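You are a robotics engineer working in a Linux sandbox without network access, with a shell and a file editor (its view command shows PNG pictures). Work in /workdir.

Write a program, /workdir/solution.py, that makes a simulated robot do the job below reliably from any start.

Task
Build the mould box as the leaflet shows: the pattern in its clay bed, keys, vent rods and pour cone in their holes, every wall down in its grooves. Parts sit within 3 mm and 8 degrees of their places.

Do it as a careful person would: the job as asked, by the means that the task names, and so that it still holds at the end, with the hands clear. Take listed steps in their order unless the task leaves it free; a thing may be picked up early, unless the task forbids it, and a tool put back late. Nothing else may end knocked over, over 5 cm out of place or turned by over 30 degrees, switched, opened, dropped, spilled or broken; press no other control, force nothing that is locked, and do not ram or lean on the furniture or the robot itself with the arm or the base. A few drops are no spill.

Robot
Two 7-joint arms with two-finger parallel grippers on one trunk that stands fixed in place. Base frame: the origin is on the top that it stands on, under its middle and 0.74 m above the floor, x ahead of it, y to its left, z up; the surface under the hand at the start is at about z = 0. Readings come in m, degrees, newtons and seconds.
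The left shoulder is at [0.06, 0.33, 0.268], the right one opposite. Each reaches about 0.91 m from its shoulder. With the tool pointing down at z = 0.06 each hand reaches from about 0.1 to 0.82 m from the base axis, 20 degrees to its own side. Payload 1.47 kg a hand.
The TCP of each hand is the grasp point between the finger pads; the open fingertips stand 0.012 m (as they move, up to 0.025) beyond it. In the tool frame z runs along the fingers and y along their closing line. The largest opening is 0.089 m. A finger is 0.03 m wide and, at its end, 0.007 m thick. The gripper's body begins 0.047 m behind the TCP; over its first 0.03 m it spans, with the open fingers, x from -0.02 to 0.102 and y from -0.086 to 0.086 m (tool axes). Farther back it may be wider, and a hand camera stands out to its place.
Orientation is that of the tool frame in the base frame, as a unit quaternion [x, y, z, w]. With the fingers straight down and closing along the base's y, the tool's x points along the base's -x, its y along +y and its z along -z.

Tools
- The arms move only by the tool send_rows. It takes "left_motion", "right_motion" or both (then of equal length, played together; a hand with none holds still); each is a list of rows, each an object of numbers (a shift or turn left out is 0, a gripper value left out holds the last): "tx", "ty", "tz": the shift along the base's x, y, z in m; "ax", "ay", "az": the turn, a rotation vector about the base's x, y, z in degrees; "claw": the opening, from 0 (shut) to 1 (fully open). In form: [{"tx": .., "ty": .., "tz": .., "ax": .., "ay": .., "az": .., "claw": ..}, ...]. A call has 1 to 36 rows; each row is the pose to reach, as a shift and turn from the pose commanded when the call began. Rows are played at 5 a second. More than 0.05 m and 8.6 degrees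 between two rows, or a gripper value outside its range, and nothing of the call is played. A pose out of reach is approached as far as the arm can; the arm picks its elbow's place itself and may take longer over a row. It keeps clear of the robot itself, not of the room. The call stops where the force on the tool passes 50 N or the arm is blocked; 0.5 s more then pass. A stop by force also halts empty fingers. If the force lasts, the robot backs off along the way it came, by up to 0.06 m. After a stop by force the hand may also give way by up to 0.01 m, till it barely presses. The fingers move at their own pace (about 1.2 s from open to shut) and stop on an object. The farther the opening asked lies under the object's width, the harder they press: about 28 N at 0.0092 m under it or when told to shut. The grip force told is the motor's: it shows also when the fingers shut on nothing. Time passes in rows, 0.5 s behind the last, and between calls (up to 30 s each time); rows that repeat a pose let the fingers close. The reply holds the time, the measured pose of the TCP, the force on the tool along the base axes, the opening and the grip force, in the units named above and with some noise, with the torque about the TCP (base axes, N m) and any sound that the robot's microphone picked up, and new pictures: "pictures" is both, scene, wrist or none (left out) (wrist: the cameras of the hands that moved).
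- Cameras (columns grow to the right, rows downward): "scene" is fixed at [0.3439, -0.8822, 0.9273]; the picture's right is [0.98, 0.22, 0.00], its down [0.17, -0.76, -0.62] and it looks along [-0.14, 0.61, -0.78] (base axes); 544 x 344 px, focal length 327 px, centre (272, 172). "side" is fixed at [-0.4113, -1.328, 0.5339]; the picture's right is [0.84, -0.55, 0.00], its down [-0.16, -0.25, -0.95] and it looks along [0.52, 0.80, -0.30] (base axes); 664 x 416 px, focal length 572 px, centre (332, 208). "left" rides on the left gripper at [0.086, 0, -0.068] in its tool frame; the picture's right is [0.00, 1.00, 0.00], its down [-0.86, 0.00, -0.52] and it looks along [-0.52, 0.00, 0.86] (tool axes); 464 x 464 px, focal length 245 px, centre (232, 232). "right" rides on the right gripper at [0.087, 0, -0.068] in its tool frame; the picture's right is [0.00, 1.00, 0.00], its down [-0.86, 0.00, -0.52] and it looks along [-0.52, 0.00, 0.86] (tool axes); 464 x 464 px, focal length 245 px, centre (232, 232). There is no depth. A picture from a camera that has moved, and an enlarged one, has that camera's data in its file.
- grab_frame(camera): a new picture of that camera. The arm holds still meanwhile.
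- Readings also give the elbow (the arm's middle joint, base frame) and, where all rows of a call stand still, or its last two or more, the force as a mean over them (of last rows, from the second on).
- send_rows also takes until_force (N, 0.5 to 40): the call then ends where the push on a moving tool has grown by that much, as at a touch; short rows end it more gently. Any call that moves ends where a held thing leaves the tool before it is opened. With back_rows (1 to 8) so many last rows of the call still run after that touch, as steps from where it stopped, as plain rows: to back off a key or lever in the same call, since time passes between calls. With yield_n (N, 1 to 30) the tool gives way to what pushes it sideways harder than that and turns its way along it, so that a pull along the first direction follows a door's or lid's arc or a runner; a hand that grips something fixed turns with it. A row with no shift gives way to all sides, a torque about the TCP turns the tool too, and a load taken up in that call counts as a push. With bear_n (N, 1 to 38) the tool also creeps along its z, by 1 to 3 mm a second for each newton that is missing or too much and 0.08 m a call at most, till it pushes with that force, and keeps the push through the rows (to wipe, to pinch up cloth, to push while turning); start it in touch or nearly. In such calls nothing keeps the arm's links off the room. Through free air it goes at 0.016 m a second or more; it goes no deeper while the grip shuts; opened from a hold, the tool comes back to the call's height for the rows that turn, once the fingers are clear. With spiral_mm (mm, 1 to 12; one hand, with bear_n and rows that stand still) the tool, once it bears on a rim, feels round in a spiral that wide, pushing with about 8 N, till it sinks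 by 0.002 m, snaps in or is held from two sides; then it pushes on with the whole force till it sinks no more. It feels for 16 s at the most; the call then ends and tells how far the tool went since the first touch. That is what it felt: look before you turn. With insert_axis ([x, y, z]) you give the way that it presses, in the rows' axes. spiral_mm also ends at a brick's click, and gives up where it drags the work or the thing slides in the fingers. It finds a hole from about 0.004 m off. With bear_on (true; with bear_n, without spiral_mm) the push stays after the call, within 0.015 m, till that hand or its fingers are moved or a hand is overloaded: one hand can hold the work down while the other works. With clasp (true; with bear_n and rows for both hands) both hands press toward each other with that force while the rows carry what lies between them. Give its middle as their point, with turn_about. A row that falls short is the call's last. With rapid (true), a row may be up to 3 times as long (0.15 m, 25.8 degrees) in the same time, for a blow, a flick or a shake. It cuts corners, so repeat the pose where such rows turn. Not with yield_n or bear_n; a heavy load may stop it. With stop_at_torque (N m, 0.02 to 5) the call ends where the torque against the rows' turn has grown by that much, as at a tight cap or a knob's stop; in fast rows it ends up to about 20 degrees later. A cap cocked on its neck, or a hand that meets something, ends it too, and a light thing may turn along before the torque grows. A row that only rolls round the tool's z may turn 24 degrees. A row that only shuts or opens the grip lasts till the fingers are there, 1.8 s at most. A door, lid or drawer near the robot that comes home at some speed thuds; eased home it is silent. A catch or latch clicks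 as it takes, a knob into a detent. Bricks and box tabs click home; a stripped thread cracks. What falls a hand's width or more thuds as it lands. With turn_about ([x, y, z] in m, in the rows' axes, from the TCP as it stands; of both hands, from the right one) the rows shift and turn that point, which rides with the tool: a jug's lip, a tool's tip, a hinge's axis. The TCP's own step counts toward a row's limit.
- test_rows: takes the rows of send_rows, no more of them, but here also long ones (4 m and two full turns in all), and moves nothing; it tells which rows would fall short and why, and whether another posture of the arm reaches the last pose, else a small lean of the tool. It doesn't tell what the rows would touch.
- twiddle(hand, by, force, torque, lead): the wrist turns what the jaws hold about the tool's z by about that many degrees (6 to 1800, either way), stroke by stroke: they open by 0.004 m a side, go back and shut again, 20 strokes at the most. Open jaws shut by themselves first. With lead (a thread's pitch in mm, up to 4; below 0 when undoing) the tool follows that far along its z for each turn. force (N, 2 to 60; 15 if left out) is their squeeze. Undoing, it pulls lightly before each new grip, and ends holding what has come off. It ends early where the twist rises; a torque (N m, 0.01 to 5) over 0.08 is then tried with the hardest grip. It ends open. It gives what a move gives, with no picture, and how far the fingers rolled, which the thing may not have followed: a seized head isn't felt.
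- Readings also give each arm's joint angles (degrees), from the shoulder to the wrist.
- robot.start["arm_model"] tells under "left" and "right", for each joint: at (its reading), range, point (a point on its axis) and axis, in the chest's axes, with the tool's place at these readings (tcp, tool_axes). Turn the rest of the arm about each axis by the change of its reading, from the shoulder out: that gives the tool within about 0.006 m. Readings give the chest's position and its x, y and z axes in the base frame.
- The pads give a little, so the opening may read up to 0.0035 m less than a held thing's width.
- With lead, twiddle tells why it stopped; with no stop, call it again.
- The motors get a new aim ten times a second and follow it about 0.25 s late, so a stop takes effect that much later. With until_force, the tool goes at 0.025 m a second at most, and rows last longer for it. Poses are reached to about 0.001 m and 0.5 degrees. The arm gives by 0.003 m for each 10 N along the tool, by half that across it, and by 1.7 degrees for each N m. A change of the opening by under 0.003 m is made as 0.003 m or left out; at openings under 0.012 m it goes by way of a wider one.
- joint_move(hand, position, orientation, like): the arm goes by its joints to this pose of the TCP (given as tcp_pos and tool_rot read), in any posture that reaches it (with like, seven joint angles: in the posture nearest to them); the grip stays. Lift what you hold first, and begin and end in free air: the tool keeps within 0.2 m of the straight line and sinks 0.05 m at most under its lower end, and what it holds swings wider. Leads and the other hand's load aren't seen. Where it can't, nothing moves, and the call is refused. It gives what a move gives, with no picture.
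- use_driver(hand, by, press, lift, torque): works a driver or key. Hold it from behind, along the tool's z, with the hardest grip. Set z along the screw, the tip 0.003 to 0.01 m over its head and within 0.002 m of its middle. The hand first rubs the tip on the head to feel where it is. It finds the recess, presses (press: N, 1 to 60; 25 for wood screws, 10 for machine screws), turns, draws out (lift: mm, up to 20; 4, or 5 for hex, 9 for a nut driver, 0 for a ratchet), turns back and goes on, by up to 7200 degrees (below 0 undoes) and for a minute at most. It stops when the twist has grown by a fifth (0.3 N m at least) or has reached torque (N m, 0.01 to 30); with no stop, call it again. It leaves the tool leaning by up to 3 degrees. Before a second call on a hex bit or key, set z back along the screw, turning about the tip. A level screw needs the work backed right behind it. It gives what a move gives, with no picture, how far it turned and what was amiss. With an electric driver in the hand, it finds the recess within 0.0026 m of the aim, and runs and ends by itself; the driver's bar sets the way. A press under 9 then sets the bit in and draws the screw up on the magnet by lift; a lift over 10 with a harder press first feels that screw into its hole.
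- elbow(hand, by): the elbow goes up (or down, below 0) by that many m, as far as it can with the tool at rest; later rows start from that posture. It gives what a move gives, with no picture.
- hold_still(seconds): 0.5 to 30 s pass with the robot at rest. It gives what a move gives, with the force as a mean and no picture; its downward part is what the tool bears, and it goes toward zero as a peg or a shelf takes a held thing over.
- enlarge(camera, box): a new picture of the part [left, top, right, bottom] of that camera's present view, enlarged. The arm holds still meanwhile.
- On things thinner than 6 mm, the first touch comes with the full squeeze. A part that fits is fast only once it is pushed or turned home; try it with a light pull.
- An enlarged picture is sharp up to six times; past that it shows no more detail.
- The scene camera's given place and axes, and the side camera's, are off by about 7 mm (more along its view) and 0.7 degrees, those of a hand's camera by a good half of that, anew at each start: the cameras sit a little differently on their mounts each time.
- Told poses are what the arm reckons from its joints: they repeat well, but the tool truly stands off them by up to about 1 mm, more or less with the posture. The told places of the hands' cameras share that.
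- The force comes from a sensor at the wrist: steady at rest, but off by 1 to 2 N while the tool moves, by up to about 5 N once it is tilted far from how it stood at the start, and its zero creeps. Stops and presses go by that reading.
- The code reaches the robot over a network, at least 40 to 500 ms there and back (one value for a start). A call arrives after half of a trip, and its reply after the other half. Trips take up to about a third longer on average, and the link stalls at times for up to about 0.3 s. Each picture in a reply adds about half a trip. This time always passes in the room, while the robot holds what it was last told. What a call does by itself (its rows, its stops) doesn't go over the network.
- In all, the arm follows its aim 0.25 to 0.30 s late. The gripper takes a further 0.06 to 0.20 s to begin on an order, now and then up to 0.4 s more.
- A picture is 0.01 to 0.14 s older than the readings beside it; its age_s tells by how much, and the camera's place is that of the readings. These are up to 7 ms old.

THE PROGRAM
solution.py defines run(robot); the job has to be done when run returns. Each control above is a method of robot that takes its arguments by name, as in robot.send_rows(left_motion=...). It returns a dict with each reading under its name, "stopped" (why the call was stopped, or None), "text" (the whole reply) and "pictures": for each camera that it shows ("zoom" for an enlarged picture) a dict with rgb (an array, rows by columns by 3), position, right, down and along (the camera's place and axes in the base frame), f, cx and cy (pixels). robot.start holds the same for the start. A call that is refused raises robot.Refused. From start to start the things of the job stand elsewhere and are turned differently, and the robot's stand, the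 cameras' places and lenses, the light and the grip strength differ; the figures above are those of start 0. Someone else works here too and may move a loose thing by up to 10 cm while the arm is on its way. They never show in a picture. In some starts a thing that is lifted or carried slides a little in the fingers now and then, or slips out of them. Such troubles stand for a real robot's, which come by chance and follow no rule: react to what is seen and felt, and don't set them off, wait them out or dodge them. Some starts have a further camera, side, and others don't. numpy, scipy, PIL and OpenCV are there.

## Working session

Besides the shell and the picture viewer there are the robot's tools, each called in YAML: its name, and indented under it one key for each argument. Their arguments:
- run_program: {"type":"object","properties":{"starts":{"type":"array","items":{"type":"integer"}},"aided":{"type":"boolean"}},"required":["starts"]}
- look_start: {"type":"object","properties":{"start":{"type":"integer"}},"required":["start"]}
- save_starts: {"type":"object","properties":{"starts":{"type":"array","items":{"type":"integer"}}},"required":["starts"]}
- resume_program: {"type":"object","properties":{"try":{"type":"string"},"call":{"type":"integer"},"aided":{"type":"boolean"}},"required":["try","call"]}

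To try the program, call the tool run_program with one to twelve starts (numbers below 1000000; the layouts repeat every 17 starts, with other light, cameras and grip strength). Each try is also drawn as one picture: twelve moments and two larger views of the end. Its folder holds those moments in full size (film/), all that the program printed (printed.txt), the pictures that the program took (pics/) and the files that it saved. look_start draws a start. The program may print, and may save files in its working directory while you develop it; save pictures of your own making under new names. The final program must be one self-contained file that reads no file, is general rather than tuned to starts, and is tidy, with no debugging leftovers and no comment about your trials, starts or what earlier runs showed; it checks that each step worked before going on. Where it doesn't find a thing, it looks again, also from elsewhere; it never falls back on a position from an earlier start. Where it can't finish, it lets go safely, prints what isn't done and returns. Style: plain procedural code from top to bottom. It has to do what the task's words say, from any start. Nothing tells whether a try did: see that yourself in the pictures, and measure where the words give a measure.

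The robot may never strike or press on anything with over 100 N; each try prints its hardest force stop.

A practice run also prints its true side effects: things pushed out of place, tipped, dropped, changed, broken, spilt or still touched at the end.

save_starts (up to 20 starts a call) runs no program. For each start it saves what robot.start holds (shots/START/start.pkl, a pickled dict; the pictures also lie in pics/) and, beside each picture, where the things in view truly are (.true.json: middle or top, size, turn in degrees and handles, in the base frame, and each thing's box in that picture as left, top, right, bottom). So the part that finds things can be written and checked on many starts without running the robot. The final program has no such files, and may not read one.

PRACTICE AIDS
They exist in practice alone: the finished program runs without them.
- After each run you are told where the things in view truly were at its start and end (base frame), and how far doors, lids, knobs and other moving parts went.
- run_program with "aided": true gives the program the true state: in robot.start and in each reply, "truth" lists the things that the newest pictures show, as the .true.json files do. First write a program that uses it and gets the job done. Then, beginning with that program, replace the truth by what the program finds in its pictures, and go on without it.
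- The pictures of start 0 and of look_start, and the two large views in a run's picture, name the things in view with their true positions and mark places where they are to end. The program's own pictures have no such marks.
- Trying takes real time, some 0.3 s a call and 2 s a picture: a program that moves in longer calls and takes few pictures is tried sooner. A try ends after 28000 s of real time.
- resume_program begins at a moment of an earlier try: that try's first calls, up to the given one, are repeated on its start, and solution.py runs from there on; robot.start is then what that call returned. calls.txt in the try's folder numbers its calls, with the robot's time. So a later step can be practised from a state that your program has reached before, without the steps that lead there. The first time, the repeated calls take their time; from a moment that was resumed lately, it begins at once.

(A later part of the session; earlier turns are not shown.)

```bash
cd /workdir; cat > summ.py <<'E'
import json,pickle,sys
for s in range(17):
    d=pickle.load(open(f'shots/{s}/start.pkl','rb'))
    t=json.load(open(f'shots/{s}/pics/000_scene.true.json'))['things']
    print('==',s,list(d['pictures']),d['left_tcp_pos'],d['right_tcp_pos'],d['left_tool_rot'],d['right_tool_rot'], d['chest position'], d['pictures']['scene']['position'])
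    from collections import OrderedDict
    g=OrderedDict()
    for x in t:
        g.setdefault((x['name'],tuple(x['size']),x['tilt'],tuple(x['foot_top_z'])),[]).append((x['centre'][0],x['centre'][1],int(x['yaw'])))
    for k,v in g.items(): print('  ',k[0],k[1],k[2],k[3],*v)
E
python3 summ.py
```

```text
== 0 ['scene', 'right', 'left', 'side'] [0.4627, -0.0097, 0.2779] [0.0894, -0.7296, 0.3067] [0.0, 1.0, 0.0, 0.0] [0.0, 1.0, 0.0, 0.0] [0.0, -0.0001, 0.2681] [ 0.3439 -0.8822  0.9273]
   moulding board (0.256, 0.18, 0.052) 0 (0.0, 0.052) (0.277, -0.216, -41)
   small bottle pattern (0.042, 0.042, 0.118) 90 (0.007, 0.049) (0.39, -0.444, -174)
   mould key (0.015, 0.015, 0.029) 0 (0.0, 0.029) (0.451, -0.451, -174) (0.395, -0.602, -19) (0.02, -0.433, -48) (0.167, -0.527, 87)
   vent rod (0.006, 0.006, 0.06) 0 (0.006, 0.066) (0.296, -0.41, -90) (0.296, -0.455, -90)
   pour cone (0.029, 0.029, 0.058) 0 (0.0, 0.058) (0.131, -0.439, 47)
   corner post (0.026, 0.026, 0.088) 0 (0.0, 0.088) (0.37, 0.265, 113) (0.397, 0.171, -152) (0.461, 0.138, 91) (0.387, 0.077, 9)
   short box wall (0.111, 0.006, 0.072) 0 (0.006, 0.078) (0.113, 0.085, -113) (0.148, 0.07, -113)
   long box wall (0.187, 0.006, 0.072) 0 (0.006, 0.078) (0.183, 0.055, -113)
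== 1 ['scene', 'right', 'left', 'side'] [0.3723, 0.1202, 0.3321] [0.3725, -0.1219, 0.3544] [0.0, 1.0, 0.0, 0.0] [0.001, 1.0, 0.0, -0.001] [-0.0001, -0.0, 0.2679] [-0.0912 -0.0071  0.783 ]
   moulding board (0.256, 0.18, 0.052) 0 (0.0, 0.052) (0.357, -0.042, -88)
   small bottle pattern (0.042, 0.042, 0.118) 90 (0.007, 0.049) (0.395, -0.326, 165)
   mould key (0.015, 0.015, 0.029) 90 (-0.001, 0.016) (0.313, -0.393, -111)
   mould key (0.015, 0.015, 0.029) 0 (0.0, 0.029) (0.427, -0.472, -70) (0.379, -0.204, -146) (0.149, -0.136, 155)
   vent rod (0.006, 0.006, 0.06) 0 (0.006, 0.066) (0.292, -0.295, -103) (0.281, -0.339, -103)
   pour cone (0.029, 0.029, 0.058) 0 (0.0, 0.058) (0.346, -0.443, -175)
   corner post (0.026, 0.026, 0.088) 0 (0.0, 0.088) (0.514, 0.248, 0) (0.225, 0.008, 93) (0.354, 0.397, -159) (0.57, 0.332, 93)
   short box wall (0.111, 0.006, 0.072) 0 (0.006, 0.078) (0.186, 0.232, -68) (0.222, 0.246, -68)
   long box wall (0.187, 0.006, 0.072) 0 (0.006, 0.078) (0.257, 0.261, -68)
== 2 ['scene', 'right', 'left', 'side'] [0.4625, 0.0073, 0.3187] [0.2522, -0.6815, 0.3329] [0.0, 1.0, 0.0, 0.0] [0.0, 1.0, 0.0, 0.0] [0.0001, 0.0001, 0.2681] [ 0.5111 -0.9492  0.7418]
   moulding board (0.256, 0.18, 0.052) 0 (0.0, 0.052) (0.228, -0.142, -3)
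   small bottle pattern (0.042, 0.042, 0.118) 90 (0.007, 0.049) (0.341, -0.459, -166)
   mould key (0.015, 0.015, 0.029) 0 (0.0, 0.029) (0.297, -0.587, -93) (0.257, -0.31, 176) (0.43, -0.187, -180) (0.346, -0.319, 71)
   vent rod (0.006, 0.006, 0.06) 0 (0.006, 0.066) (0.212, -0.387, -78) (0.222, -0.431, -78)
   pour cone (0.029, 0.029, 0.058) 0 (0.0, 0.058) (0.038, -0.436, -87)
   corner post (0.026, 0.026, 0.088) 0 (0.0, 0.088) (0.087, 0.056, -134) (0.397, -0.134, -98) (0.407, 0.016, -50) (0.421, 0.244, 5)
   short box wall (0.111, 0.006, 0.072) 0 (0.006, 0.078) (0.203, 0.142, -111) (0.239, 0.128, -111)
   long box wall (0.187, 0.006, 0.072) 0 (0.006, 0.078) (0.274, 0.115, -111)
== 3 ['scene', 'right', 'left', 'side'] [0.457, 0.0709, 0.2569] [0.3952, -0.3305, 0.3122] [0.0, 1.0, -0.001, 0.0] [0.0, 1.0, -0.001, 0.0] [-0.0001, 0.0, 0.2679] [ 0.1412 -0.8948  0.6064]
   moulding board (0.256, 0.18, 0.052) 0 (0.0, 0.052) (0.337, -0.175, -88)
   small bottle pattern (0.042, 0.042, 0.118) 90 (0.007, 0.049) (0.433, -0.383, -171)
   mould key (0.015, 0.015, 0.029) 0 (0.0, 0.029) (0.203, -0.293, 95) (0.484, -0.154, -25) (0.133, -0.4, -53) (0.431, -0.523, -83)
   vent rod (0.006, 0.006, 0.06) 0 (0.006, 0.066) (0.346, -0.36, -90) (0.346, -0.405, -90)
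   pour cone (0.029, 0.029, 0.058) 0 (0.0, 0.058) (0.512, -0.361, 115)
   corner post (0.026, 0.026, 0.088) 0 (0.0, 0.088) (0.513, -0.104, -58) (0.127, -0.122, 88) (0.462, 0.227, 175) (0.52, -0.026, 102)
   short box wall (0.111, 0.006, 0.072) 0 (0.006, 0.078) (0.205, 0.114, -115) (0.24, 0.098, -115)
   long box wall (0.187, 0.006, 0.072) 0 (0.006, 0.078) (0.274, 0.082, -115)
== 4 ['scene', 'right', 'left', 'side'] [0.3434, 0.1876, 0.3343] [0.375, -0.112, 0.3545] [0.0, 1.0, 0.0, 0.0] [0.0, 1.0, 0.0, 0.0] [0.0001, -0.0, 0.268] [ 0.2534 -0.7968  0.7914]
   moulding board (0.256, 0.18, 0.052) 0 (0.0, 0.052) (0.343, -0.118, -105)
   small bottle pattern (0.042, 0.042, 0.118) 90 (0.007, 0.049) (0.479, -0.357, 163)
   mould key (0.015, 0.015, 0.029) 0 (0.0, 0.029) (0.415, -0.462, 35) (0.5, -0.136, 154) (0.383, -0.421, -37) (0.184, -0.224, 149)
   vent rod (0.006, 0.006, 0.06) 0 (0.006, 0.066) (0.346, -0.31, -90) (0.346, -0.355, -90)
   pour cone (0.029, 0.029, 0.058) 0 (0.0, 0.058) (0.27, -0.523, -159)
   corner post (0.026, 0.026, 0.088) 0 (0.0, 0.088) (0.609, 0.275, 16) (0.424, 0.311, -91) (0.317, 0.094, -174) (0.488, 0.292, -176)
   short box wall (0.111, 0.006, 0.072) 0 (0.006, 0.078) (0.276, 0.228, -92) (0.314, 0.227, -92)
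   long box wall (0.187, 0.006, 0.072) 0 (0.006, 0.078) (0.352, 0.225, -92)
== 5 ['scene', 'right', 'left', 'side'] [0.3576, 0.5315, 0.3264] [0.5347, 0.0021, 0.2743] [0.0, 1.0, 0.0, 0.0] [0.0, 1.0, 0.0, 0.0] [-0.0001, -0.0, 0.2681] [0.6108 0.7637 0.6902]
   moulding board (0.256, 0.18, 0.052) 0 (0.0, 0.052) (0.334, 0.12, 75)
   small bottle pattern (0.042, 0.042, 0.118) 90 (0.007, 0.049) (0.314, -0.17, -156)
   mould key (0.015, 0.015, 0.029) 0 (0.0, 0.029) (0.488, -0.009, -4) (0.118, 0.032, -136) (0.385, -0.07, -122) (0.463, -0.071, 50)
   vent rod (0.006, 0.006, 0.06) 0 (0.006, 0.066) (0.212, -0.123, -126) (0.185, -0.159, -126)
   pour cone (0.029, 0.029, 0.058) 0 (0.0, 0.058) (0.186, -0.314, 88)
   corner post (0.026, 0.026, 0.088) 0 (0.0, 0.088) (0.589, 0.357, -37) (0.4, 0.395, 21) (0.471, 0.446, 170) (0.413, 0.328, -95)
   short box wall (0.111, 0.006, 0.072) 0 (0.006, 0.078) (0.229, 0.381, -73) (0.265, 0.392, -73)
   long box wall (0.187, 0.006, 0.072) 0 (0.006, 0.078) (0.302, 0.403, -73)
== 6 ['scene', 'right', 'left', 'side'] [0.3706, 0.1264, 0.3431] [0.3688, -0.1314, 0.3087] [0.0, 1.0, 0.0, 0.0] [0.0, 1.0, 0.0, -0.001] [-0.0, -0.0001, 0.268] [ 0.434  -0.7229  0.8334]
   moulding board (0.256, 0.18, 0.052) 0 (0.0, 0.052) (0.333, -0.039, -101)
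   small bottle pattern (0.042, 0.042, 0.118) 90 (0.007, 0.049) (0.401, -0.304, 160)
   mould key (0.015, 0.015, 0.029) 0 (0.0, 0.029) (0.55, -0.336, 139) (0.466, -0.471, -49) (0.319, -0.495, -131) (0.116, -0.416, -68)
   vent rod (0.006, 0.006, 0.06) 0 (0.006, 0.066) (0.299, -0.244, -99) (0.292, -0.289, -99)
   pour cone (0.029, 0.029, 0.058) 0 (0.0, 0.058) (0.521, -0.08, -157)
   corner post (0.026, 0.026, 0.088) 0 (0.0, 0.088) (0.413, 0.291, -5) (0.644, 0.277, -49) (0.418, 0.222, -53) (0.441, 0.168, 62)
   short box wall (0.111, 0.006, 0.072) 0 (0.006, 0.078) (0.154, 0.22, -72) (0.191, 0.231, -72)
   long box wall (0.187, 0.006, 0.072) 0 (0.006, 0.078) (0.227, 0.243, -72)
== 7 ['scene', 'right', 'left', 'side'] [0.384, 0.0765, 0.3133] [0.4948, -0.3039, 0.2689] [-0.002, 1.0, 0.0, 0.0] [-0.001, 1.0, 0.0, 0.0] [-0.0, -0.0003, 0.2679] [0.6216 0.5006 0.82  ]
   moulding board (0.256, 0.18, 0.052) 0 (0.0, 0.052) (0.351, -0.134, 169)
   small bottle pattern (0.042, 0.042, 0.118) 90 (0.007, 0.049) (0.382, -0.33, -158)
   mould key (0.015, 0.015, 0.029) 0 (0.0, 0.029) (0.145, -0.194, -45) (0.432, -0.427, -106) (0.478, -0.327, -109) (0.176, -0.268, -140)
   vent rod (0.006, 0.006, 0.06) 0 (0.006, 0.066) (0.296, -0.31, -90) (0.296, -0.355, -90)
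   pour cone (0.029, 0.029, 0.058) 0 (0.0, 0.058) (0.24, -0.523, 30)
   corner post (0.026, 0.026, 0.088) 0 (0.0, 0.088) (0.526, 0.304, 149) (0.102, 0.068, -75) (0.398, 0.023, -138) (0.466, 0.125, 35)
   short box wall (0.111, 0.006, 0.072) 0 (0.006, 0.078) (0.212, 0.147, -89) (0.25, 0.148, -89)
   long box wall (0.187, 0.006, 0.072) 0 (0.006, 0.078) (0.288, 0.149, -89)
== 8 ['scene', 'right', 'left', 'side'] [0.4359, 0.3735, 0.256] [0.4627, 0.0047, 0.3091] [0.0, 1.0, 0.0, 0.001] [-0.001, 1.0, 0.0, 0.0] [0.0002, -0.0001, 0.268] [0.5961 0.8458 1.1516]
   moulding board (0.256, 0.18, 0.052) 0 (0.0, 0.052) (0.343, 0.072, -79)
   small bottle pattern (0.042, 0.042, 0.118) 90 (0.007, 0.049) (0.497, -0.205, -179)
   mould key (0.015, 0.015, 0.029) 0 (0.0, 0.029) (0.237, -0.21, 81) (0.109, -0.189, -104) (0.215, -0.099, 173) (0.198, -0.192, -127)
   vent rod (0.006, 0.006, 0.06) 0 (0.006, 0.066) (0.362, -0.154, -92) (0.361, -0.199, -92)
   pour cone (0.029, 0.029, 0.058) 0 (0.0, 0.058) (0.24, -0.413, 57)
   corner post (0.026, 0.026, 0.088) 0 (0.0, 0.088) (0.389, 0.471, 153) (0.508, 0.083, -98) (0.659, 0.333, 17) (0.487, 0.264, -89)
   short box wall (0.111, 0.006, 0.072) 0 (0.006, 0.078) (0.185, 0.312, -67) (0.22, 0.327, -67)
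   long box wall (0.187, 0.006, 0.072) 0 (0.006, 0.078) (0.255, 0.342, -67)
== 9 ['scene', 'right', 'left', 'side'] [0.3502, 0.1749, 0.3397] [0.3713, -0.1236, 0.3473] [0.0, 1.0, 0.0, 0.0] [-0.001, 1.0, 0.0, 0.0] [0.0, -0.0001, 0.268] [ 0.2591 -0.6696  0.7342]
   moulding board (0.256, 0.18, 0.052) 0 (0.0, 0.052) (0.352, -0.061, -87)
   small bottle pattern (0.042, 0.042, 0.118) 90 (0.007, 0.049) (0.457, -0.282, -157)
   mould key (0.015, 0.015, 0.029) 0 (0.0, 0.029) (0.285, 0.128, -44) (0.229, -0.186, -13) (0.126, -0.209, 140) (0.172, -0.185, -98)
   vent rod (0.006, 0.006, 0.06) 0 (0.006, 0.066) (0.328, -0.292, -89) (0.329, -0.337, -89)
   pour cone (0.029, 0.029, 0.058) 0 (0.0, 0.058) (0.383, -0.254, -169)
   corner post (0.026, 0.026, 0.088) 0 (0.0, 0.088) (0.358, 0.12, 145) (0.496, 0.04, -85) (0.59, 0.254, 44) (0.609, 0.173, 19)
   short box wall (0.111, 0.006, 0.072) 0 (0.006, 0.078) (0.317, 0.216, -58) (0.349, 0.236, -58)
   long box wall (0.187, 0.006, 0.072) 0 (0.006, 0.078) (0.381, 0.257, -58)
== 10 ['scene', 'right', 'left', 'side'] [0.3835, 0.0789, 0.3475] [0.4406, -0.409, 0.2931] [0.0, 1.0, 0.0, 0.0] [0.0, 1.0, 0.001, 0.0] [0.0001, -0.0002, 0.268] [ 0.0419 -1.1472  0.8206]
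   moulding board (0.256, 0.18, 0.052) 0 (0.0, 0.052) (0.358, -0.219, 92)
   small bottle pattern (0.042, 0.042, 0.118) 90 (0.007, 0.049) (0.489, -0.442, -165)
   mould key (0.015, 0.015, 0.029) 0 (0.0, 0.029) (0.233, -0.347, 28) (0.425, -0.447, 178) (0.401, -0.511, 95) (0.491, -0.271, -92)
   vent rod (0.006, 0.006, 0.06) 0 (0.006, 0.066) (0.341, -0.407, -95) (0.336, -0.452, -95)
   pour cone (0.029, 0.029, 0.058) 0 (0.0, 0.058) (0.197, -0.162, 77)
   corner post (0.026, 0.026, 0.088) 0 (0.0, 0.088) (0.465, 0.197, -97) (0.293, -0.012, 168) (0.505, -0.194, -172) (0.564, 0.178, -173)
   short box wall (0.111, 0.006, 0.072) 0 (0.006, 0.078) (0.39, 0.043, -83) (0.427, 0.047, -83)
   long box wall (0.187, 0.006, 0.072) 0 (0.006, 0.078) (0.465, 0.052, -83)
== 11 ['scene', 'right', 'left', 'side'] [0.3862, 0.2553, 0.326] [0.3793, -0.0978, 0.3433] [-0.001, 1.0, 0.001, 0.002] [-0.001, 1.0, 0.0, 0.0] [-0.0001, -0.0001, 0.2681] [ 0.1694 -0.955   0.9209]
   moulding board (0.256, 0.18, 0.052) 0 (0.0, 0.052) (0.276, 0.11, 3)
   small bottle pattern (0.042, 0.042, 0.118) 90 (0.007, 0.049) (0.468, -0.185, -155)
   mould key (0.015, 0.015, 0.029) 0 (0.0, 0.029) (0.197, -0.176, -144) (0.137, -0.207, 160) (0.156, -0.132, 130) (0.191, -0.23, 23)
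   vent rod (0.006, 0.006, 0.06) 0 (0.006, 0.066) (0.357, -0.175, -85) (0.362, -0.22, -85)
   pour cone (0.029, 0.029, 0.058) 0 (0.0, 0.058) (0.39, -0.074, 178)
   corner post (0.026, 0.026, 0.088) 0 (0.0, 0.088) (0.516, 0.025, 152) (0.462, 0.394, -57) (0.543, 0.343, -6) (0.57, 0.401, -79)
   short box wall (0.111, 0.006, 0.072) 0 (0.006, 0.078) (0.266, 0.314, -86) (0.304, 0.317, -86)
   long box wall (0.187, 0.006, 0.072) 0 (0.006, 0.078) (0.342, 0.319, -86)
== 12 ['scene', 'right', 'left', 'side'] [0.4607, 0.0492, 0.2328] [0.5497, -0.33, 0.2162] [-0.001, 1.0, 0.0, 0.001] [0.0, 1.0, 0.0, 0.0] [0.0, 0.0, 0.2681] [ 0.4917 -0.9521  1.1914]
   moulding board (0.256, 0.18, 0.052) 0 (0.0, 0.052) (0.191, -0.117, -71)
   small bottle pattern (0.042, 0.042, 0.118) 90 (0.007, 0.049) (0.498, -0.422, 168)
   mould key (0.015, 0.015, 0.029) 0 (0.0, 0.029) (0.221, -0.551, -42) (0.499, -0.234, 15) (0.289, -0.542, 110) (0.152, -0.493, -133)
   vent rod (0.006, 0.006, 0.06) 0 (0.006, 0.066) (0.335, -0.358, -92) (0.333, -0.403, -92)
   pour cone (0.029, 0.029, 0.058) 0 (0.0, 0.058) (0.117, -0.403, -157)
   corner post (0.026, 0.026, 0.088) 0 (0.0, 0.088) (0.412, -0.344, -118) (0.442, -0.107, -4) (0.42, -0.027, 6) (0.588, 0.189, -161)
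   short box wall (0.111, 0.006, 0.072) 0 (0.006, 0.078) (0.296, 0.139, -95) (0.334, 0.135, -95)
   long box wall (0.187, 0.006, 0.072) 0 (0.006, 0.078) (0.372, 0.132, -95)
== 13 ['scene', 'right', 'left', 'side'] [0.4424, 0.1352, 0.2641] [0.4049, -0.2239, 0.3157] [0.001, 1.0, 0.002, 0.001] [0.0, 1.0, 0.0, 0.001] [-0.0, -0.0001, 0.2681] [-0.0932 -0.0367  1.0304]
   moulding board (0.256, 0.18, 0.052) 0 (0.0, 0.052) (0.244, -0.148, -89)
   small bottle pattern (0.042, 0.042, 0.118) 90 (0.007, 0.049) (0.382, -0.43, -164)
   mould key (0.015, 0.015, 0.029) 0 (0.0, 0.029) (0.106, -0.194, 120) (0.371, -0.167, -8) (0.412, -0.281, 64) (0.138, -0.5, -23)
   vent rod (0.006, 0.006, 0.06) 0 (0.006, 0.066) (0.255, -0.338, -92) (0.254, -0.383, -92)
   pour cone (0.029, 0.029, 0.058) 0 (0.0, 0.058) (0.038, -0.438, 113)
   corner post (0.026, 0.026, 0.088) 0 (0.0, 0.088) (0.411, 0.018, 170) (0.018, 0.088, 127) (0.307, 0.244, 53) (0.523, 0.259, -131)
   short box wall (0.111, 0.006, 0.072) 0 (0.006, 0.078) (0.209, 0.109, -94) (0.247, 0.106, -94)
   long box wall (0.187, 0.006, 0.072) 0 (0.006, 0.078) (0.285, 0.103, -94)
== 14 ['scene', 'right', 'left', 'side'] [0.3702, 0.1272, 0.3301] [0.4239, -0.1866, 0.298] [0.0, 1.0, 0.0, 0.0] [0.0, 1.0, 0.001, -0.001] [0.0002, 0.0001, 0.2679] [0.5677 0.8078 1.101 ]
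   moulding board (0.256, 0.18, 0.052) 0 (0.0, 0.052) (0.235, -0.018, -92)
   small bottle pattern (0.042, 0.042, 0.118) 90 (0.007, 0.049) (0.416, -0.347, 162)
   mould key (0.015, 0.015, 0.029) 0 (0.0, 0.029) (0.312, -0.434, -104) (0.317, -0.378, -145) (0.425, -0.047, 176) (0.464, -0.451, 31)
   pour cone (0.029, 0.029, 0.058) 0 (0.0, 0.058) (0.495, -0.221, -76)
   corner post (0.026, 0.026, 0.088) 0 (0.0, 0.088) (0.45, 0.241, 15) (0.498, 0.351, 22) (0.402, 0.071, -135) (0.491, 0.138, -97)
   short box wall (0.111, 0.006, 0.072) 0 (0.006, 0.078) (0.19, 0.247, -87) (0.228, 0.249, -87)
   long box wall (0.187, 0.006, 0.072) 0 (0.006, 0.078) (0.266, 0.251, -87) (0.304, 0.254, -87)
   pattern cradle (0.056, 0.106, 0.029) 0 (0.0, 0.029) (0.415, -0.348, -25)
== 15 ['scene', 'right', 'left', 'side'] [0.4654, 0.2107, 0.3064] [0.349, -0.1779, 0.3343] [0.001, 1.0, 0.0, 0.0] [0.0, 1.0, -0.001, 0.0] [-0.0001, -0.0001, 0.268] [ 0.1614 -0.7005  0.6834]
   moulding board (0.256, 0.18, 0.052) 0 (0.0, 0.052) (0.326, -0.037, 99)
   small bottle pattern (0.042, 0.042, 0.118) 90 (0.007, 0.049) (0.447, -0.283, -173)
   mould key (0.015, 0.015, 0.029) 0 (0.0, 0.029) (0.136, -0.262, 11) (0.481, -0.039, 2) (0.518, -0.088, -80) (0.513, -0.33, 48)
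   vent rod (0.006, 0.006, 0.06) 0 (0.006, 0.066) (0.372, -0.275, -96) (0.367, -0.32, -96)
   pour cone (0.029, 0.029, 0.058) 0 (0.0, 0.058) (0.195, -0.231, -60)
   corner post (0.026, 0.026, 0.088) 0 (0.0, 0.088) (0.468, 0.03, -33) (0.484, 0.245, -115) (0.272, 0.166, -165) (0.426, 0.138, 1)
   short box wall (0.111, 0.006, 0.072) 0 (0.006, 0.078) (0.273, 0.271, -95) (0.311, 0.268, -95)
   long box wall (0.187, 0.006, 0.072) 0 (0.006, 0.078) (0.349, 0.264, -95)
== 16 ['scene', 'right', 'left', 'side'] [0.377, 0.1056, 0.3027] [0.491, -0.306, 0.2672] [-0.001, 1.0, 0.0, 0.0] [0.0, 1.0, 0.0, 0.0] [-0.0001, -0.0, 0.2681] [-0.1148 -0.408   0.944 ]
   moulding board (0.256, 0.18, 0.052) 0 (0.0, 0.052) (0.37, -0.011, -10)
   small bottle pattern (0.042, 0.042, 0.118) 90 (0.007, 0.049) (0.406, -0.304, 167)
   mould key (0.015, 0.015, 0.029) 0 (0.0, 0.029) (0.415, -0.158, -98) (0.507, -0.186, 44) (0.155, -0.036, -167) (0.368, -0.178, -52)
   vent rod (0.006, 0.006, 0.06) 0 (0.006, 0.066) (0.283, -0.275, -84) (0.287, -0.32, -84)
   pour cone (0.029, 0.029, 0.058) 0 (0.0, 0.058) (0.216, -0.21, -27)
   corner post (0.026, 0.026, 0.088) 0 (0.0, 0.088) (0.159, -0.082, -119) (0.522, 0.382, 13) (0.5, 0.3, 9) (0.48, 0.152, -130)
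   short box wall (0.111, 0.006, 0.072) 0 (0.006, 0.078) (0.252, 0.264, -101) (0.289, 0.257, -101)
   long box wall (0.187, 0.006, 0.072) 0 (0.006, 0.078) (0.326, 0.25, -101)
```

```bash
cd /workdir; mkdir -p view; cat > mont.py <<'E'
import pickle,numpy as np,cv2,sys
from PIL import Image
def mont(starts,cam,cols,name,scale=1):
    ims=[]
    for s in starts:
        d=pickle.load(open(f'shots/{s}/start.pkl','rb'))
        im=d['pictures'][cam]['rgb'].copy()
        im=cv2.resize(im,(int(544*scale),int(344*scale)) if cam=='scene' else None,fx=scale,fy=scale,interpolation=cv2.INTER_CUBIC)
        cv2.putText(im,str(s),(5,20),0,0.7,(255,255,0),2)
        ims.append(im)
    while len(ims)%cols: ims.append(ims[0]*0)
    Image.fromarray(np.vstack([np.hstack(ims[i:i+cols]) for i in range(0,len(ims),cols)])).save(name)
mont(range(9),'scene',3,'view/scene_a.png')
mont(range(9,17),'scene',3,'view/scene_b.png')
mont([1,3,4,6,9,10],'right',3,'view/right_a.png')
mont([1,3,4,6,9,10],'left',3,'view/left_a.png')
E
python3 mont.py
```

```text
(no output)
```

View /workdir/view/scene_a.png

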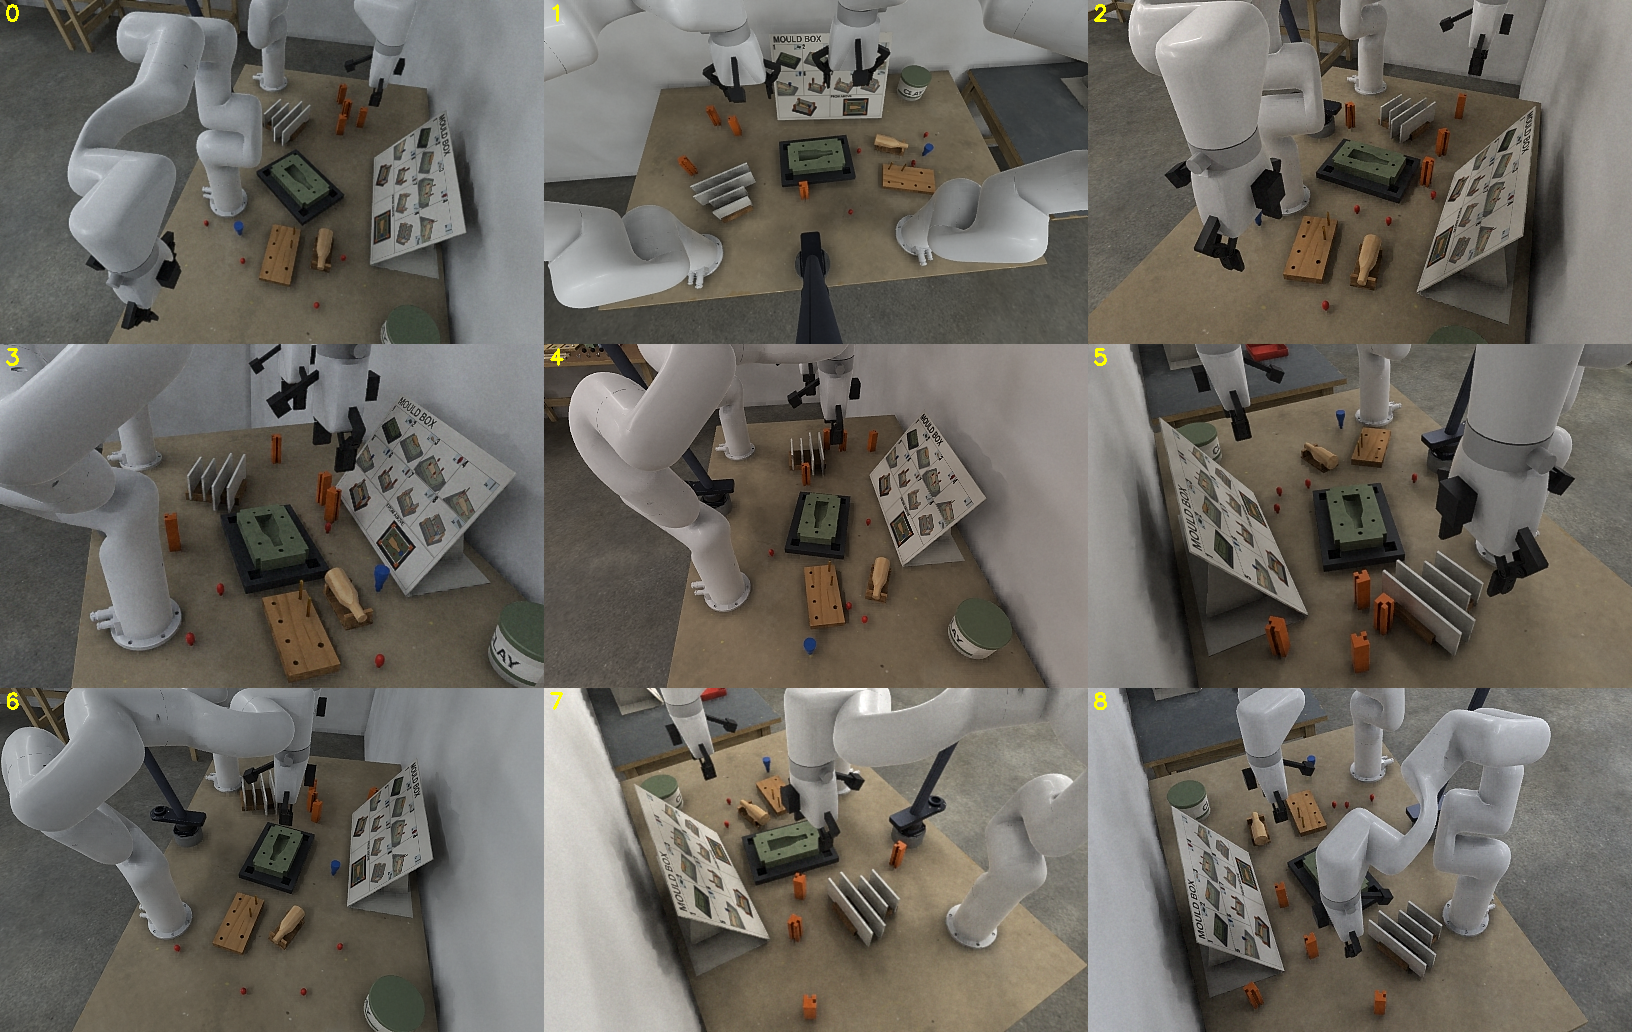

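View /workdir/view/right_a.png

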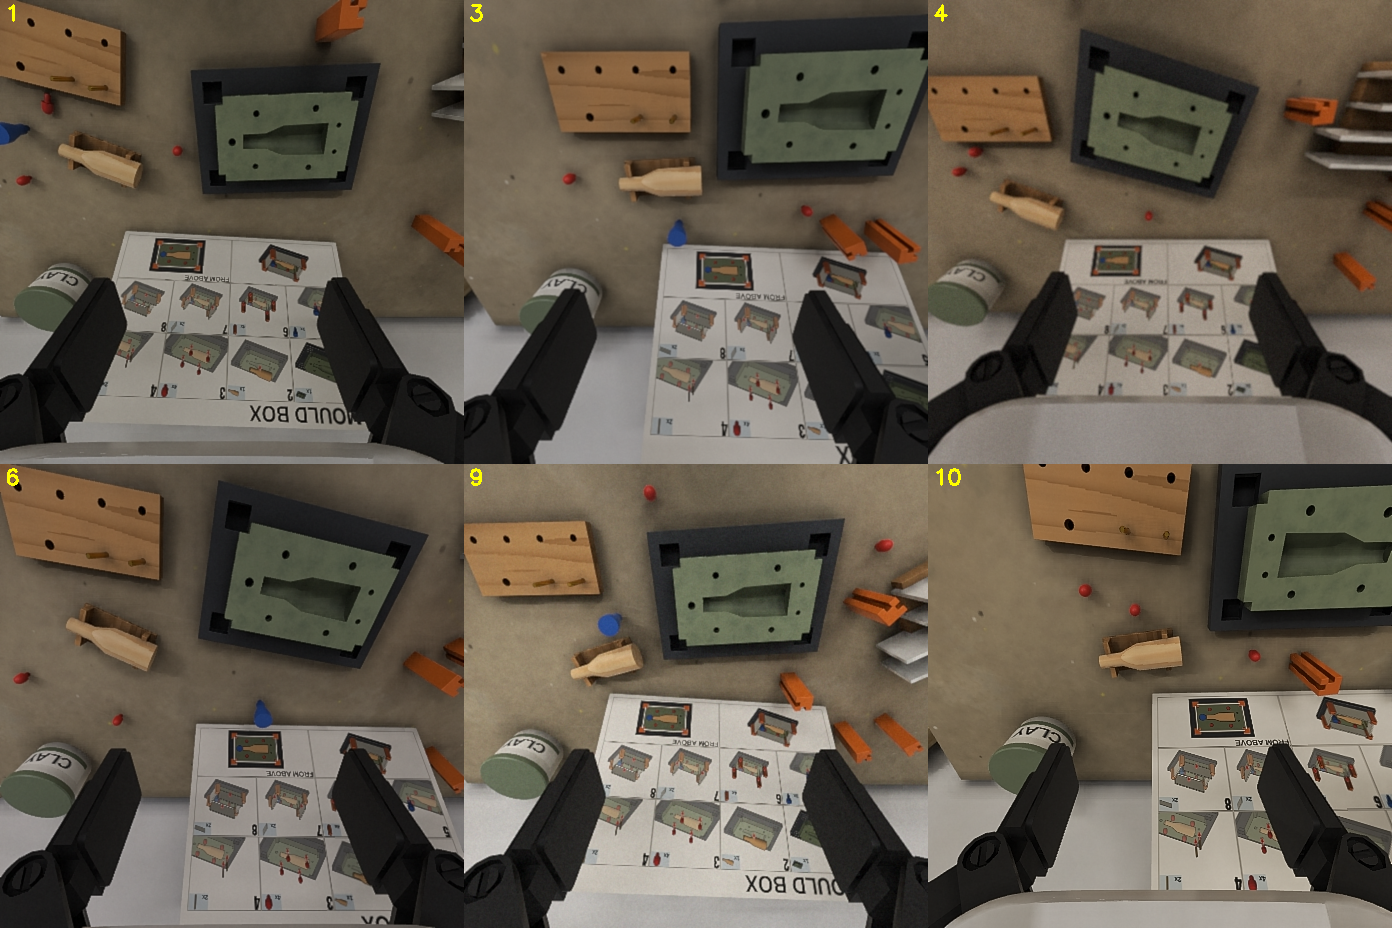

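```bash
cd /workdir; cat > solution.py <<'E'
import numpy as np
from PIL import Image
def run(robot):
    print(robot.start.keys())
    print(robot.start.get('truth'))
    def z(cam,box,name):
        r=robot.enlarge(camera=cam,box=box)
        p=r['pictures']['zoom']
        print(name,p['rgb'].shape,{k:v for k,v in p.items() if k!='rgb'}, r['t'] if 't' in r else None, list(r.keys()))
        Image.fromarray(p['rgb']).save(name+'.png')
    z('right',[100,225,240,365],'la')
    z('right',[220,225,360,365],'lb')
    z('right',[90,320,230,460],'lc')
    z('right',[220,320,360,460],'ld')
    z('right',[180,40,390,220],'board')
    z('right',[0,80,80,200],'parts')
    z('right',[45,110,165,210],'pattern')
    z('right',[0,0,140,120],'block')
    z('scene',[220,25,350,125],'leaf')
E
```

```text
(no output)
```

run_program:
  starts: [1]
  aided: true

```text
start 1: the program ran to its end; ended at 4 s after 9 calls; force stops 0; side effects: none; picture: runs/002_start1/film.png
truly, at the start (base frame, m): moulding board middle [0.357, -0.042, 0.026], turned -88.0 degrees; small bottle pattern middle [0.395, -0.326, 0.028], turned 165.0 degrees; mould key middle [0.313, -0.393, 0.007], turned -111.0 degrees; mould key middle [0.427, -0.472, 0.015], turned -70.0 degrees; mould key middle [0.379, -0.204, 0.015], turned -146.0 degrees; mould key middle [0.149, -0.136, 0.015], turned 155.0 degrees; vent rod middle [0.292, -0.295, 0.036], turned -103.0 degrees; vent rod middle [0.281, -0.339, 0.036], turned -103.0 degrees; pour cone middle [0.346, -0.443, 0.029], turned -175.0 degrees; corner post middle [0.514, 0.248, 0.044], turned 0.0 degrees; corner post middle [0.225, 0.008, 0.044], turned 93.0 degrees; corner post middle [0.354, 0.397, 0.044], turned -159.0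 degrees; corner post middle [0.57, 0.332, 0.044], turned 93.0 degrees; short box wall middle [0.186, 0.232, 0.042], turned -68.0 degrees; short box wall middle [0.222, 0.246, 0.042], turned -68.0 degrees; long box wall middle [0.257, 0.261, 0.042], turned -68.0 degrees
truly, at the end (base frame, m): moulding board middle [0.357, -0.042, 0.026], turned -88.0 degrees; small bottle pattern middle [0.395, -0.326, 0.028], turned 165.0 degrees; mould key middle [0.313, -0.393, 0.007], turned -111.0 degrees; mould key middle [0.427, -0.472, 0.015], turned -70.0 degrees; mould key middle [0.379, -0.204, 0.015], turned -146.0 degrees; mould key middle [0.149, -0.136, 0.015], turned 155.0 degrees; vent rod middle [0.292, -0.295, 0.036], turned -103.0 degrees; vent rod middle [0.281, -0.339, 0.036], turned -103.0 degrees; pour cone middle [0.346, -0.443, 0.029], turned -175.0 degrees; corner post middle [0.514, 0.248, 0.044], turned 0.0 degrees; corner post middle [0.225, 0.008, 0.044], turned 93.0 degrees; corner post middle [0.354, 0.397, 0.044], turned -159.0 degrees; corner post middle [0.57, 0.332, 0.044], turned 93.0 degrees; short box wall middle [0.186, 0.232, 0.042], turned -68.0 degrees; short box wall middle [0.222, 0.246, 0.042], turned -68.0 degrees; long box wall middle [0.257, 0.261, 0.042], turned -68.0 degrees
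 'truth', 'pictures']
lc (464, 464, 3) {'position': array([ 0.2865, -0.122 ,  0.4214]), 'right': array([ 2.8e-03,  1.0e+00, -2.0e-04]), 'down': array([ 0.8573, -0.0024,  0.5148]), 'along': array([ 0.5148, -0.0016, -0.8573]), 'f': 812.5, 'cx': 470.6, 'cy': -291.7, 'age_s': 0.042} None ['stopped', 'text', '3.31 times; it has an f, cx and cy of its own', 'truth', 'pictures']
ld (464, 464, 3) {'position': array([ 0.2865, -0.122 ,  0.4214]), 'right': array([ 2.8e-03,  1.0e+00, -2.0e-04]), 'down': array([ 0.8573, -0.0024,  0.5148]), 'along': array([ 0.5148, -0.0016, -0.8573]), 'f': 812.5, 'cx': 39.8, 'cy': -291.7, 'age_s': 0.041} None ['stopped', 'text', '3.31 times; it has an f, cx and cy of its own', 'truth', 'pictures']
board (464, 464, 3) {'position': array([ 0.2865, -0.122 ,  0.4214]), 'right': array([ 2.8e-03,  1.0e+00, -1.0e-04]), 'down': array([ 0.8573, -0.0024,  0.5149]), 'along': array([ 0.5149, -0.0016, -0.8573]), 'f': 541.7, 'cx': 114.9, 'cy': 457.4, 'age_s': 0.032} None ['stopped', 'text', '2.21 times; it has an f, cx and cy of its own', 'truth', 'pictures']
parts (464, 464, 3) {'position': array([ 0.2865, -0.122 ,  0.4214]), 'right': array([ 2.9e-03,  1.0e+00, -2.0e-04]), 'down': array([ 0.8573, -0.0024,  0.5148]), 'along': array([ 0.5148, -0.0016, -0.8573]), 'f': 947.9, 'cx': 897.1, 'cy': 587.7, 'age_s': 0.044} None ['stopped', 'text', '3.87 times; it has an f, cx and cy of its own', 'truth', 'pictures']
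pattern (464, 464, 3) {'position': array([ 0.2865, -0.122 ,  0.4214]), 'right': array([ 2.9e-03,  1.0e+00, -2.0e-04]), 'down': array([ 0.8573, -0.0024,  0.5148]), 'along': array([ 0.5148, -0.0016, -0.8573]), 'f': 947.9, 'cx': 723.1, 'cy': 510.4, 'age_s': 0.048} None ['stopped', 'text', '3.87 times; it has an f, cx and cy of its own', 'truth', 'pictures']
block (464, 464, 3) {'position': array([ 0.2865, -0.122 ,  0.4214]), 'right': array([ 2.9e-03,  1.0e+00, -2.0e-04]), 'down': array([ 0.8573, -0.0024,  0.5148]), 'along': array([ 0.5148, -0.0016, -0.8573]), 'f': 812.5, 'cx': 768.9, 'cy': 768.9, 'age_s': 0.053} None ['stopped', 'text', '3.31 times; it has an f, cx and cy of its own', 'truth', 'pictures']
leaf (344, 544, 3) {'position': array([-0.0912, -0.007 ,  0.783 ]), 'right': array([-0.1019, -0.9948,  0.    ]), 'down': array([-0.8718,  0.0893, -0.4817]), 'along': array([ 0.4792, -0.0491, -0.8763]), 'f': 838.1, 'cx': 227.3, 'cy': 505.7, 'age_s': 0.051} None ['stopped', 'text', '3.44 times; it has an f, cx and cy of its own', 'truth', 'pictures']
```

```bash
cd /workdir; ls -R runs/002_start1 | head -60; head -c 3000 runs/002_start1/printed.txt; cat runs/002_start1/calls.txt
```

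```text
runs/002_start1:
block.png
board.png
calls.txt
film
film.png
la.png
lb.png
lc.png
ld.png
leaf.png
parts.png
pattern.png
pics
printed.txt
solution.py

runs/002_start1/film:
00_0s.png
01_0s.png
02_0s.png
03_0s.png
04_0s.png
05_0s.png
06_4s.png
07_4s.png
08_4s.png
09_4s.png
10_4s.png
11_4s.png

runs/002_start1/pics:
000_left.json
000_left.png
000_right.json
000_right.png
000_scene.json
000_scene.png
000_side.json
000_side.png
001_zoom.json
001_zoom.png
002_zoom.json
002_zoom.png
003_zoom.json
003_zoom.png
004_zoom.json
004_zoom.png
005_zoom.json
005_zoom.png
006_zoom.json
006_zoom.png
007_zoom.json
007_zoom.png
008_zoom.json
008_zoom.png
009_zoom.json
009_zoom.png
dict_keys(['stopped', 'text', 't', 'left_tcp_pos', 'left_tool_rot', 'left_ft_force', 'left_moment', 'left_gripper_width', 'left_gripper_force', 'left_joint angles', 'left_elbow', 'right_tcp_pos', 'right_tool_rot', 'right_ft_force', 'right_moment', 'right_gripper_width', 'right_gripper_force', 'right_joint angles', 'right_elbow', 'chest position', 'chest axes', 'head pan, tilt', 'truth', 'pictures', 'arm_model'])
[{'name': 'moulding board', 'centre': [0.357, -0.042, 0.026], 'size': [0.256, 0.18, 0.052], 'yaw': -88.0, 'tilt': 0, 'foot_top_z': [0.0, 0.052]}, {'name': 'small bottle pattern', 'centre': [0.395, -0.326, 0.028], 'size': [0.042, 0.042, 0.118], 'yaw': 165.0, 'tilt': 90, 'foot_top_z': [0.007, 0.049]}, {'name': 'mould key', 'centre': [0.313, -0.393, 0.007], 'size': [0.015, 0.015, 0.029], 'yaw': -111.0, 'tilt': 90, 'foot_top_z': [-0.001, 0.016]}, {'name': 'mould key', 'centre': [0.427, -0.472, 0.015], 'size': [0.015, 0.015, 0.029], 'yaw': -70.0, 'tilt': 0, 'foot_top_z': [0.0, 0.029]}, {'name': 'mould key', 'centre': [0.379, -0.204, 0.015], 'size': [0.015, 0.015, 0.029], 'yaw': -146.0, 'tilt': 0, 'foot_top_z':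 [0.0, 0.029]}, {'name': 'mould key', 'centre': [0.149, -0.136, 0.015], 'size': [0.015, 0.015, 0.029], 'yaw': 155.0, 'tilt': 0, 'foot_top_z': [0.0, 0.029]}, {'name': 'vent rod', 'centre': [0.292, -0.295, 0.036], 'size': [0.006, 0.006, 0.06], 'yaw': -103.0, 'tilt': 0, 'foot_top_z': [0.006, 0.066]}, {'name': 'vent rod', 'centre': [0.281, -0.339, 0.036], 'size': [0.006, 0.006, 0.06], 'yaw': -103.0, 'tilt': 0, 'foot_top_z': [0.006, 0.066]}, {'name': 'pour cone', 'centre': [0.346, -0.443, 0.029], 'size': [0.029, 0.029, 0.058], 'yaw': -175.0, 'tilt': 0, 'foot_top_z': [0.0, 0.058]}, {'name': 'corner post', 'centre': [0.514, 0.248, 0.044], 'size': [0.026, 0.026, 0.088], 'yaw': 0.0, 'tilt': 0, 'foot_top_z': [0.0, 0.088]}, {'name': 'corner post', 'centre': [0.225, 0.008, 0.044], 'size': [0.026, 0.026, 0.088], 'yaw': 93.0, 'tilt': 0, 'foot_top_z': [0.0, 0.088]}, {'name': 'corner post', 'centre': [0.354, 0.397, 0.044], 'size': [0.026, 0.026, 0.088], 'yaw': -159.0, 'tilt': 0, 'foot_top_z': [0.0, 0.088]}, {'name': 'corner post', 'centre': [0.57, 0.332, 0.044], 'size': [0.026, 0.026, 0.088], 'yaw': 93.0, 'tilt': 0, 'foot_top_z': [0.0, 0.088]}, {'name': 'short box wall', 'centre': [0.186, 0.232, 0.042], 'size': [0.111, 0.006, 0.072], 'yaw': -68.0, 'tilt': 0, 'foot_top_z': [0.006, 0.078]}, {'name': 'short box wall', 'centre': [0.222, 0.246, 0.042], 'size': [0.111, 0.006, 0.072], 'yaw': -68.0, 'tilt': 0, 'foot_top_z': [0.006, 0.078]}, {'name': 'long box wall', 'centre': [0.257, 0.261, 0.042], 'size': [0.187, 0.006, 0.072], 'yaw': -68.0, 'tilt': 0, 'foot_top_z': [0.006, 0.078]}]
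la (464, 464, 3) {'position': array([ 0.2866, -0.122 ,  0.4214]), 'right': array([ 0.0027,  1.    , -0.    ]), 'down': array([ 0.8572, -0.0023,  0.515 ]), 'along': array([ 0.515 , -0.0014, -0.8572]), 'f': 812.5, 'cx': 437.5, 'cy': 23.2, 'age_s': 0.026} None ['stopped', 'text', '3.311 0.1 s enlarge
2 0.6 s enlarge
3 1.1 s enlarge
4 1.7 s enlarge
5 2.1 s enlarge
6 2.7 s enlarge
7 3.1 s enlarge
8 3.6 s enlarge
9 4.1 s enlarge
```

```bash
cd /workdir; python3 -c "
from PIL import Image
import numpy as np
r='runs/002_start1/'
L=lambda n:np.array(Image.open(r+n+'.png'))
a=np.vstack([np.hstack([L('la'),L('lb')]),np.hstack([L('lc'),L('ld')])])[::-1,::-1]
Image.fromarray(a).resize((1392,1392),Image.LANCZOS).save('view/leaf.png')
a=np.vstack([np.hstack([L('board'),L('parts')]),np.hstack([L('pattern'),L('block')])])
Image.fromarray(a).resize((1392,1392),Image.LANCZOS).save('view/parts.png')
"
```

```text
(no output)
```

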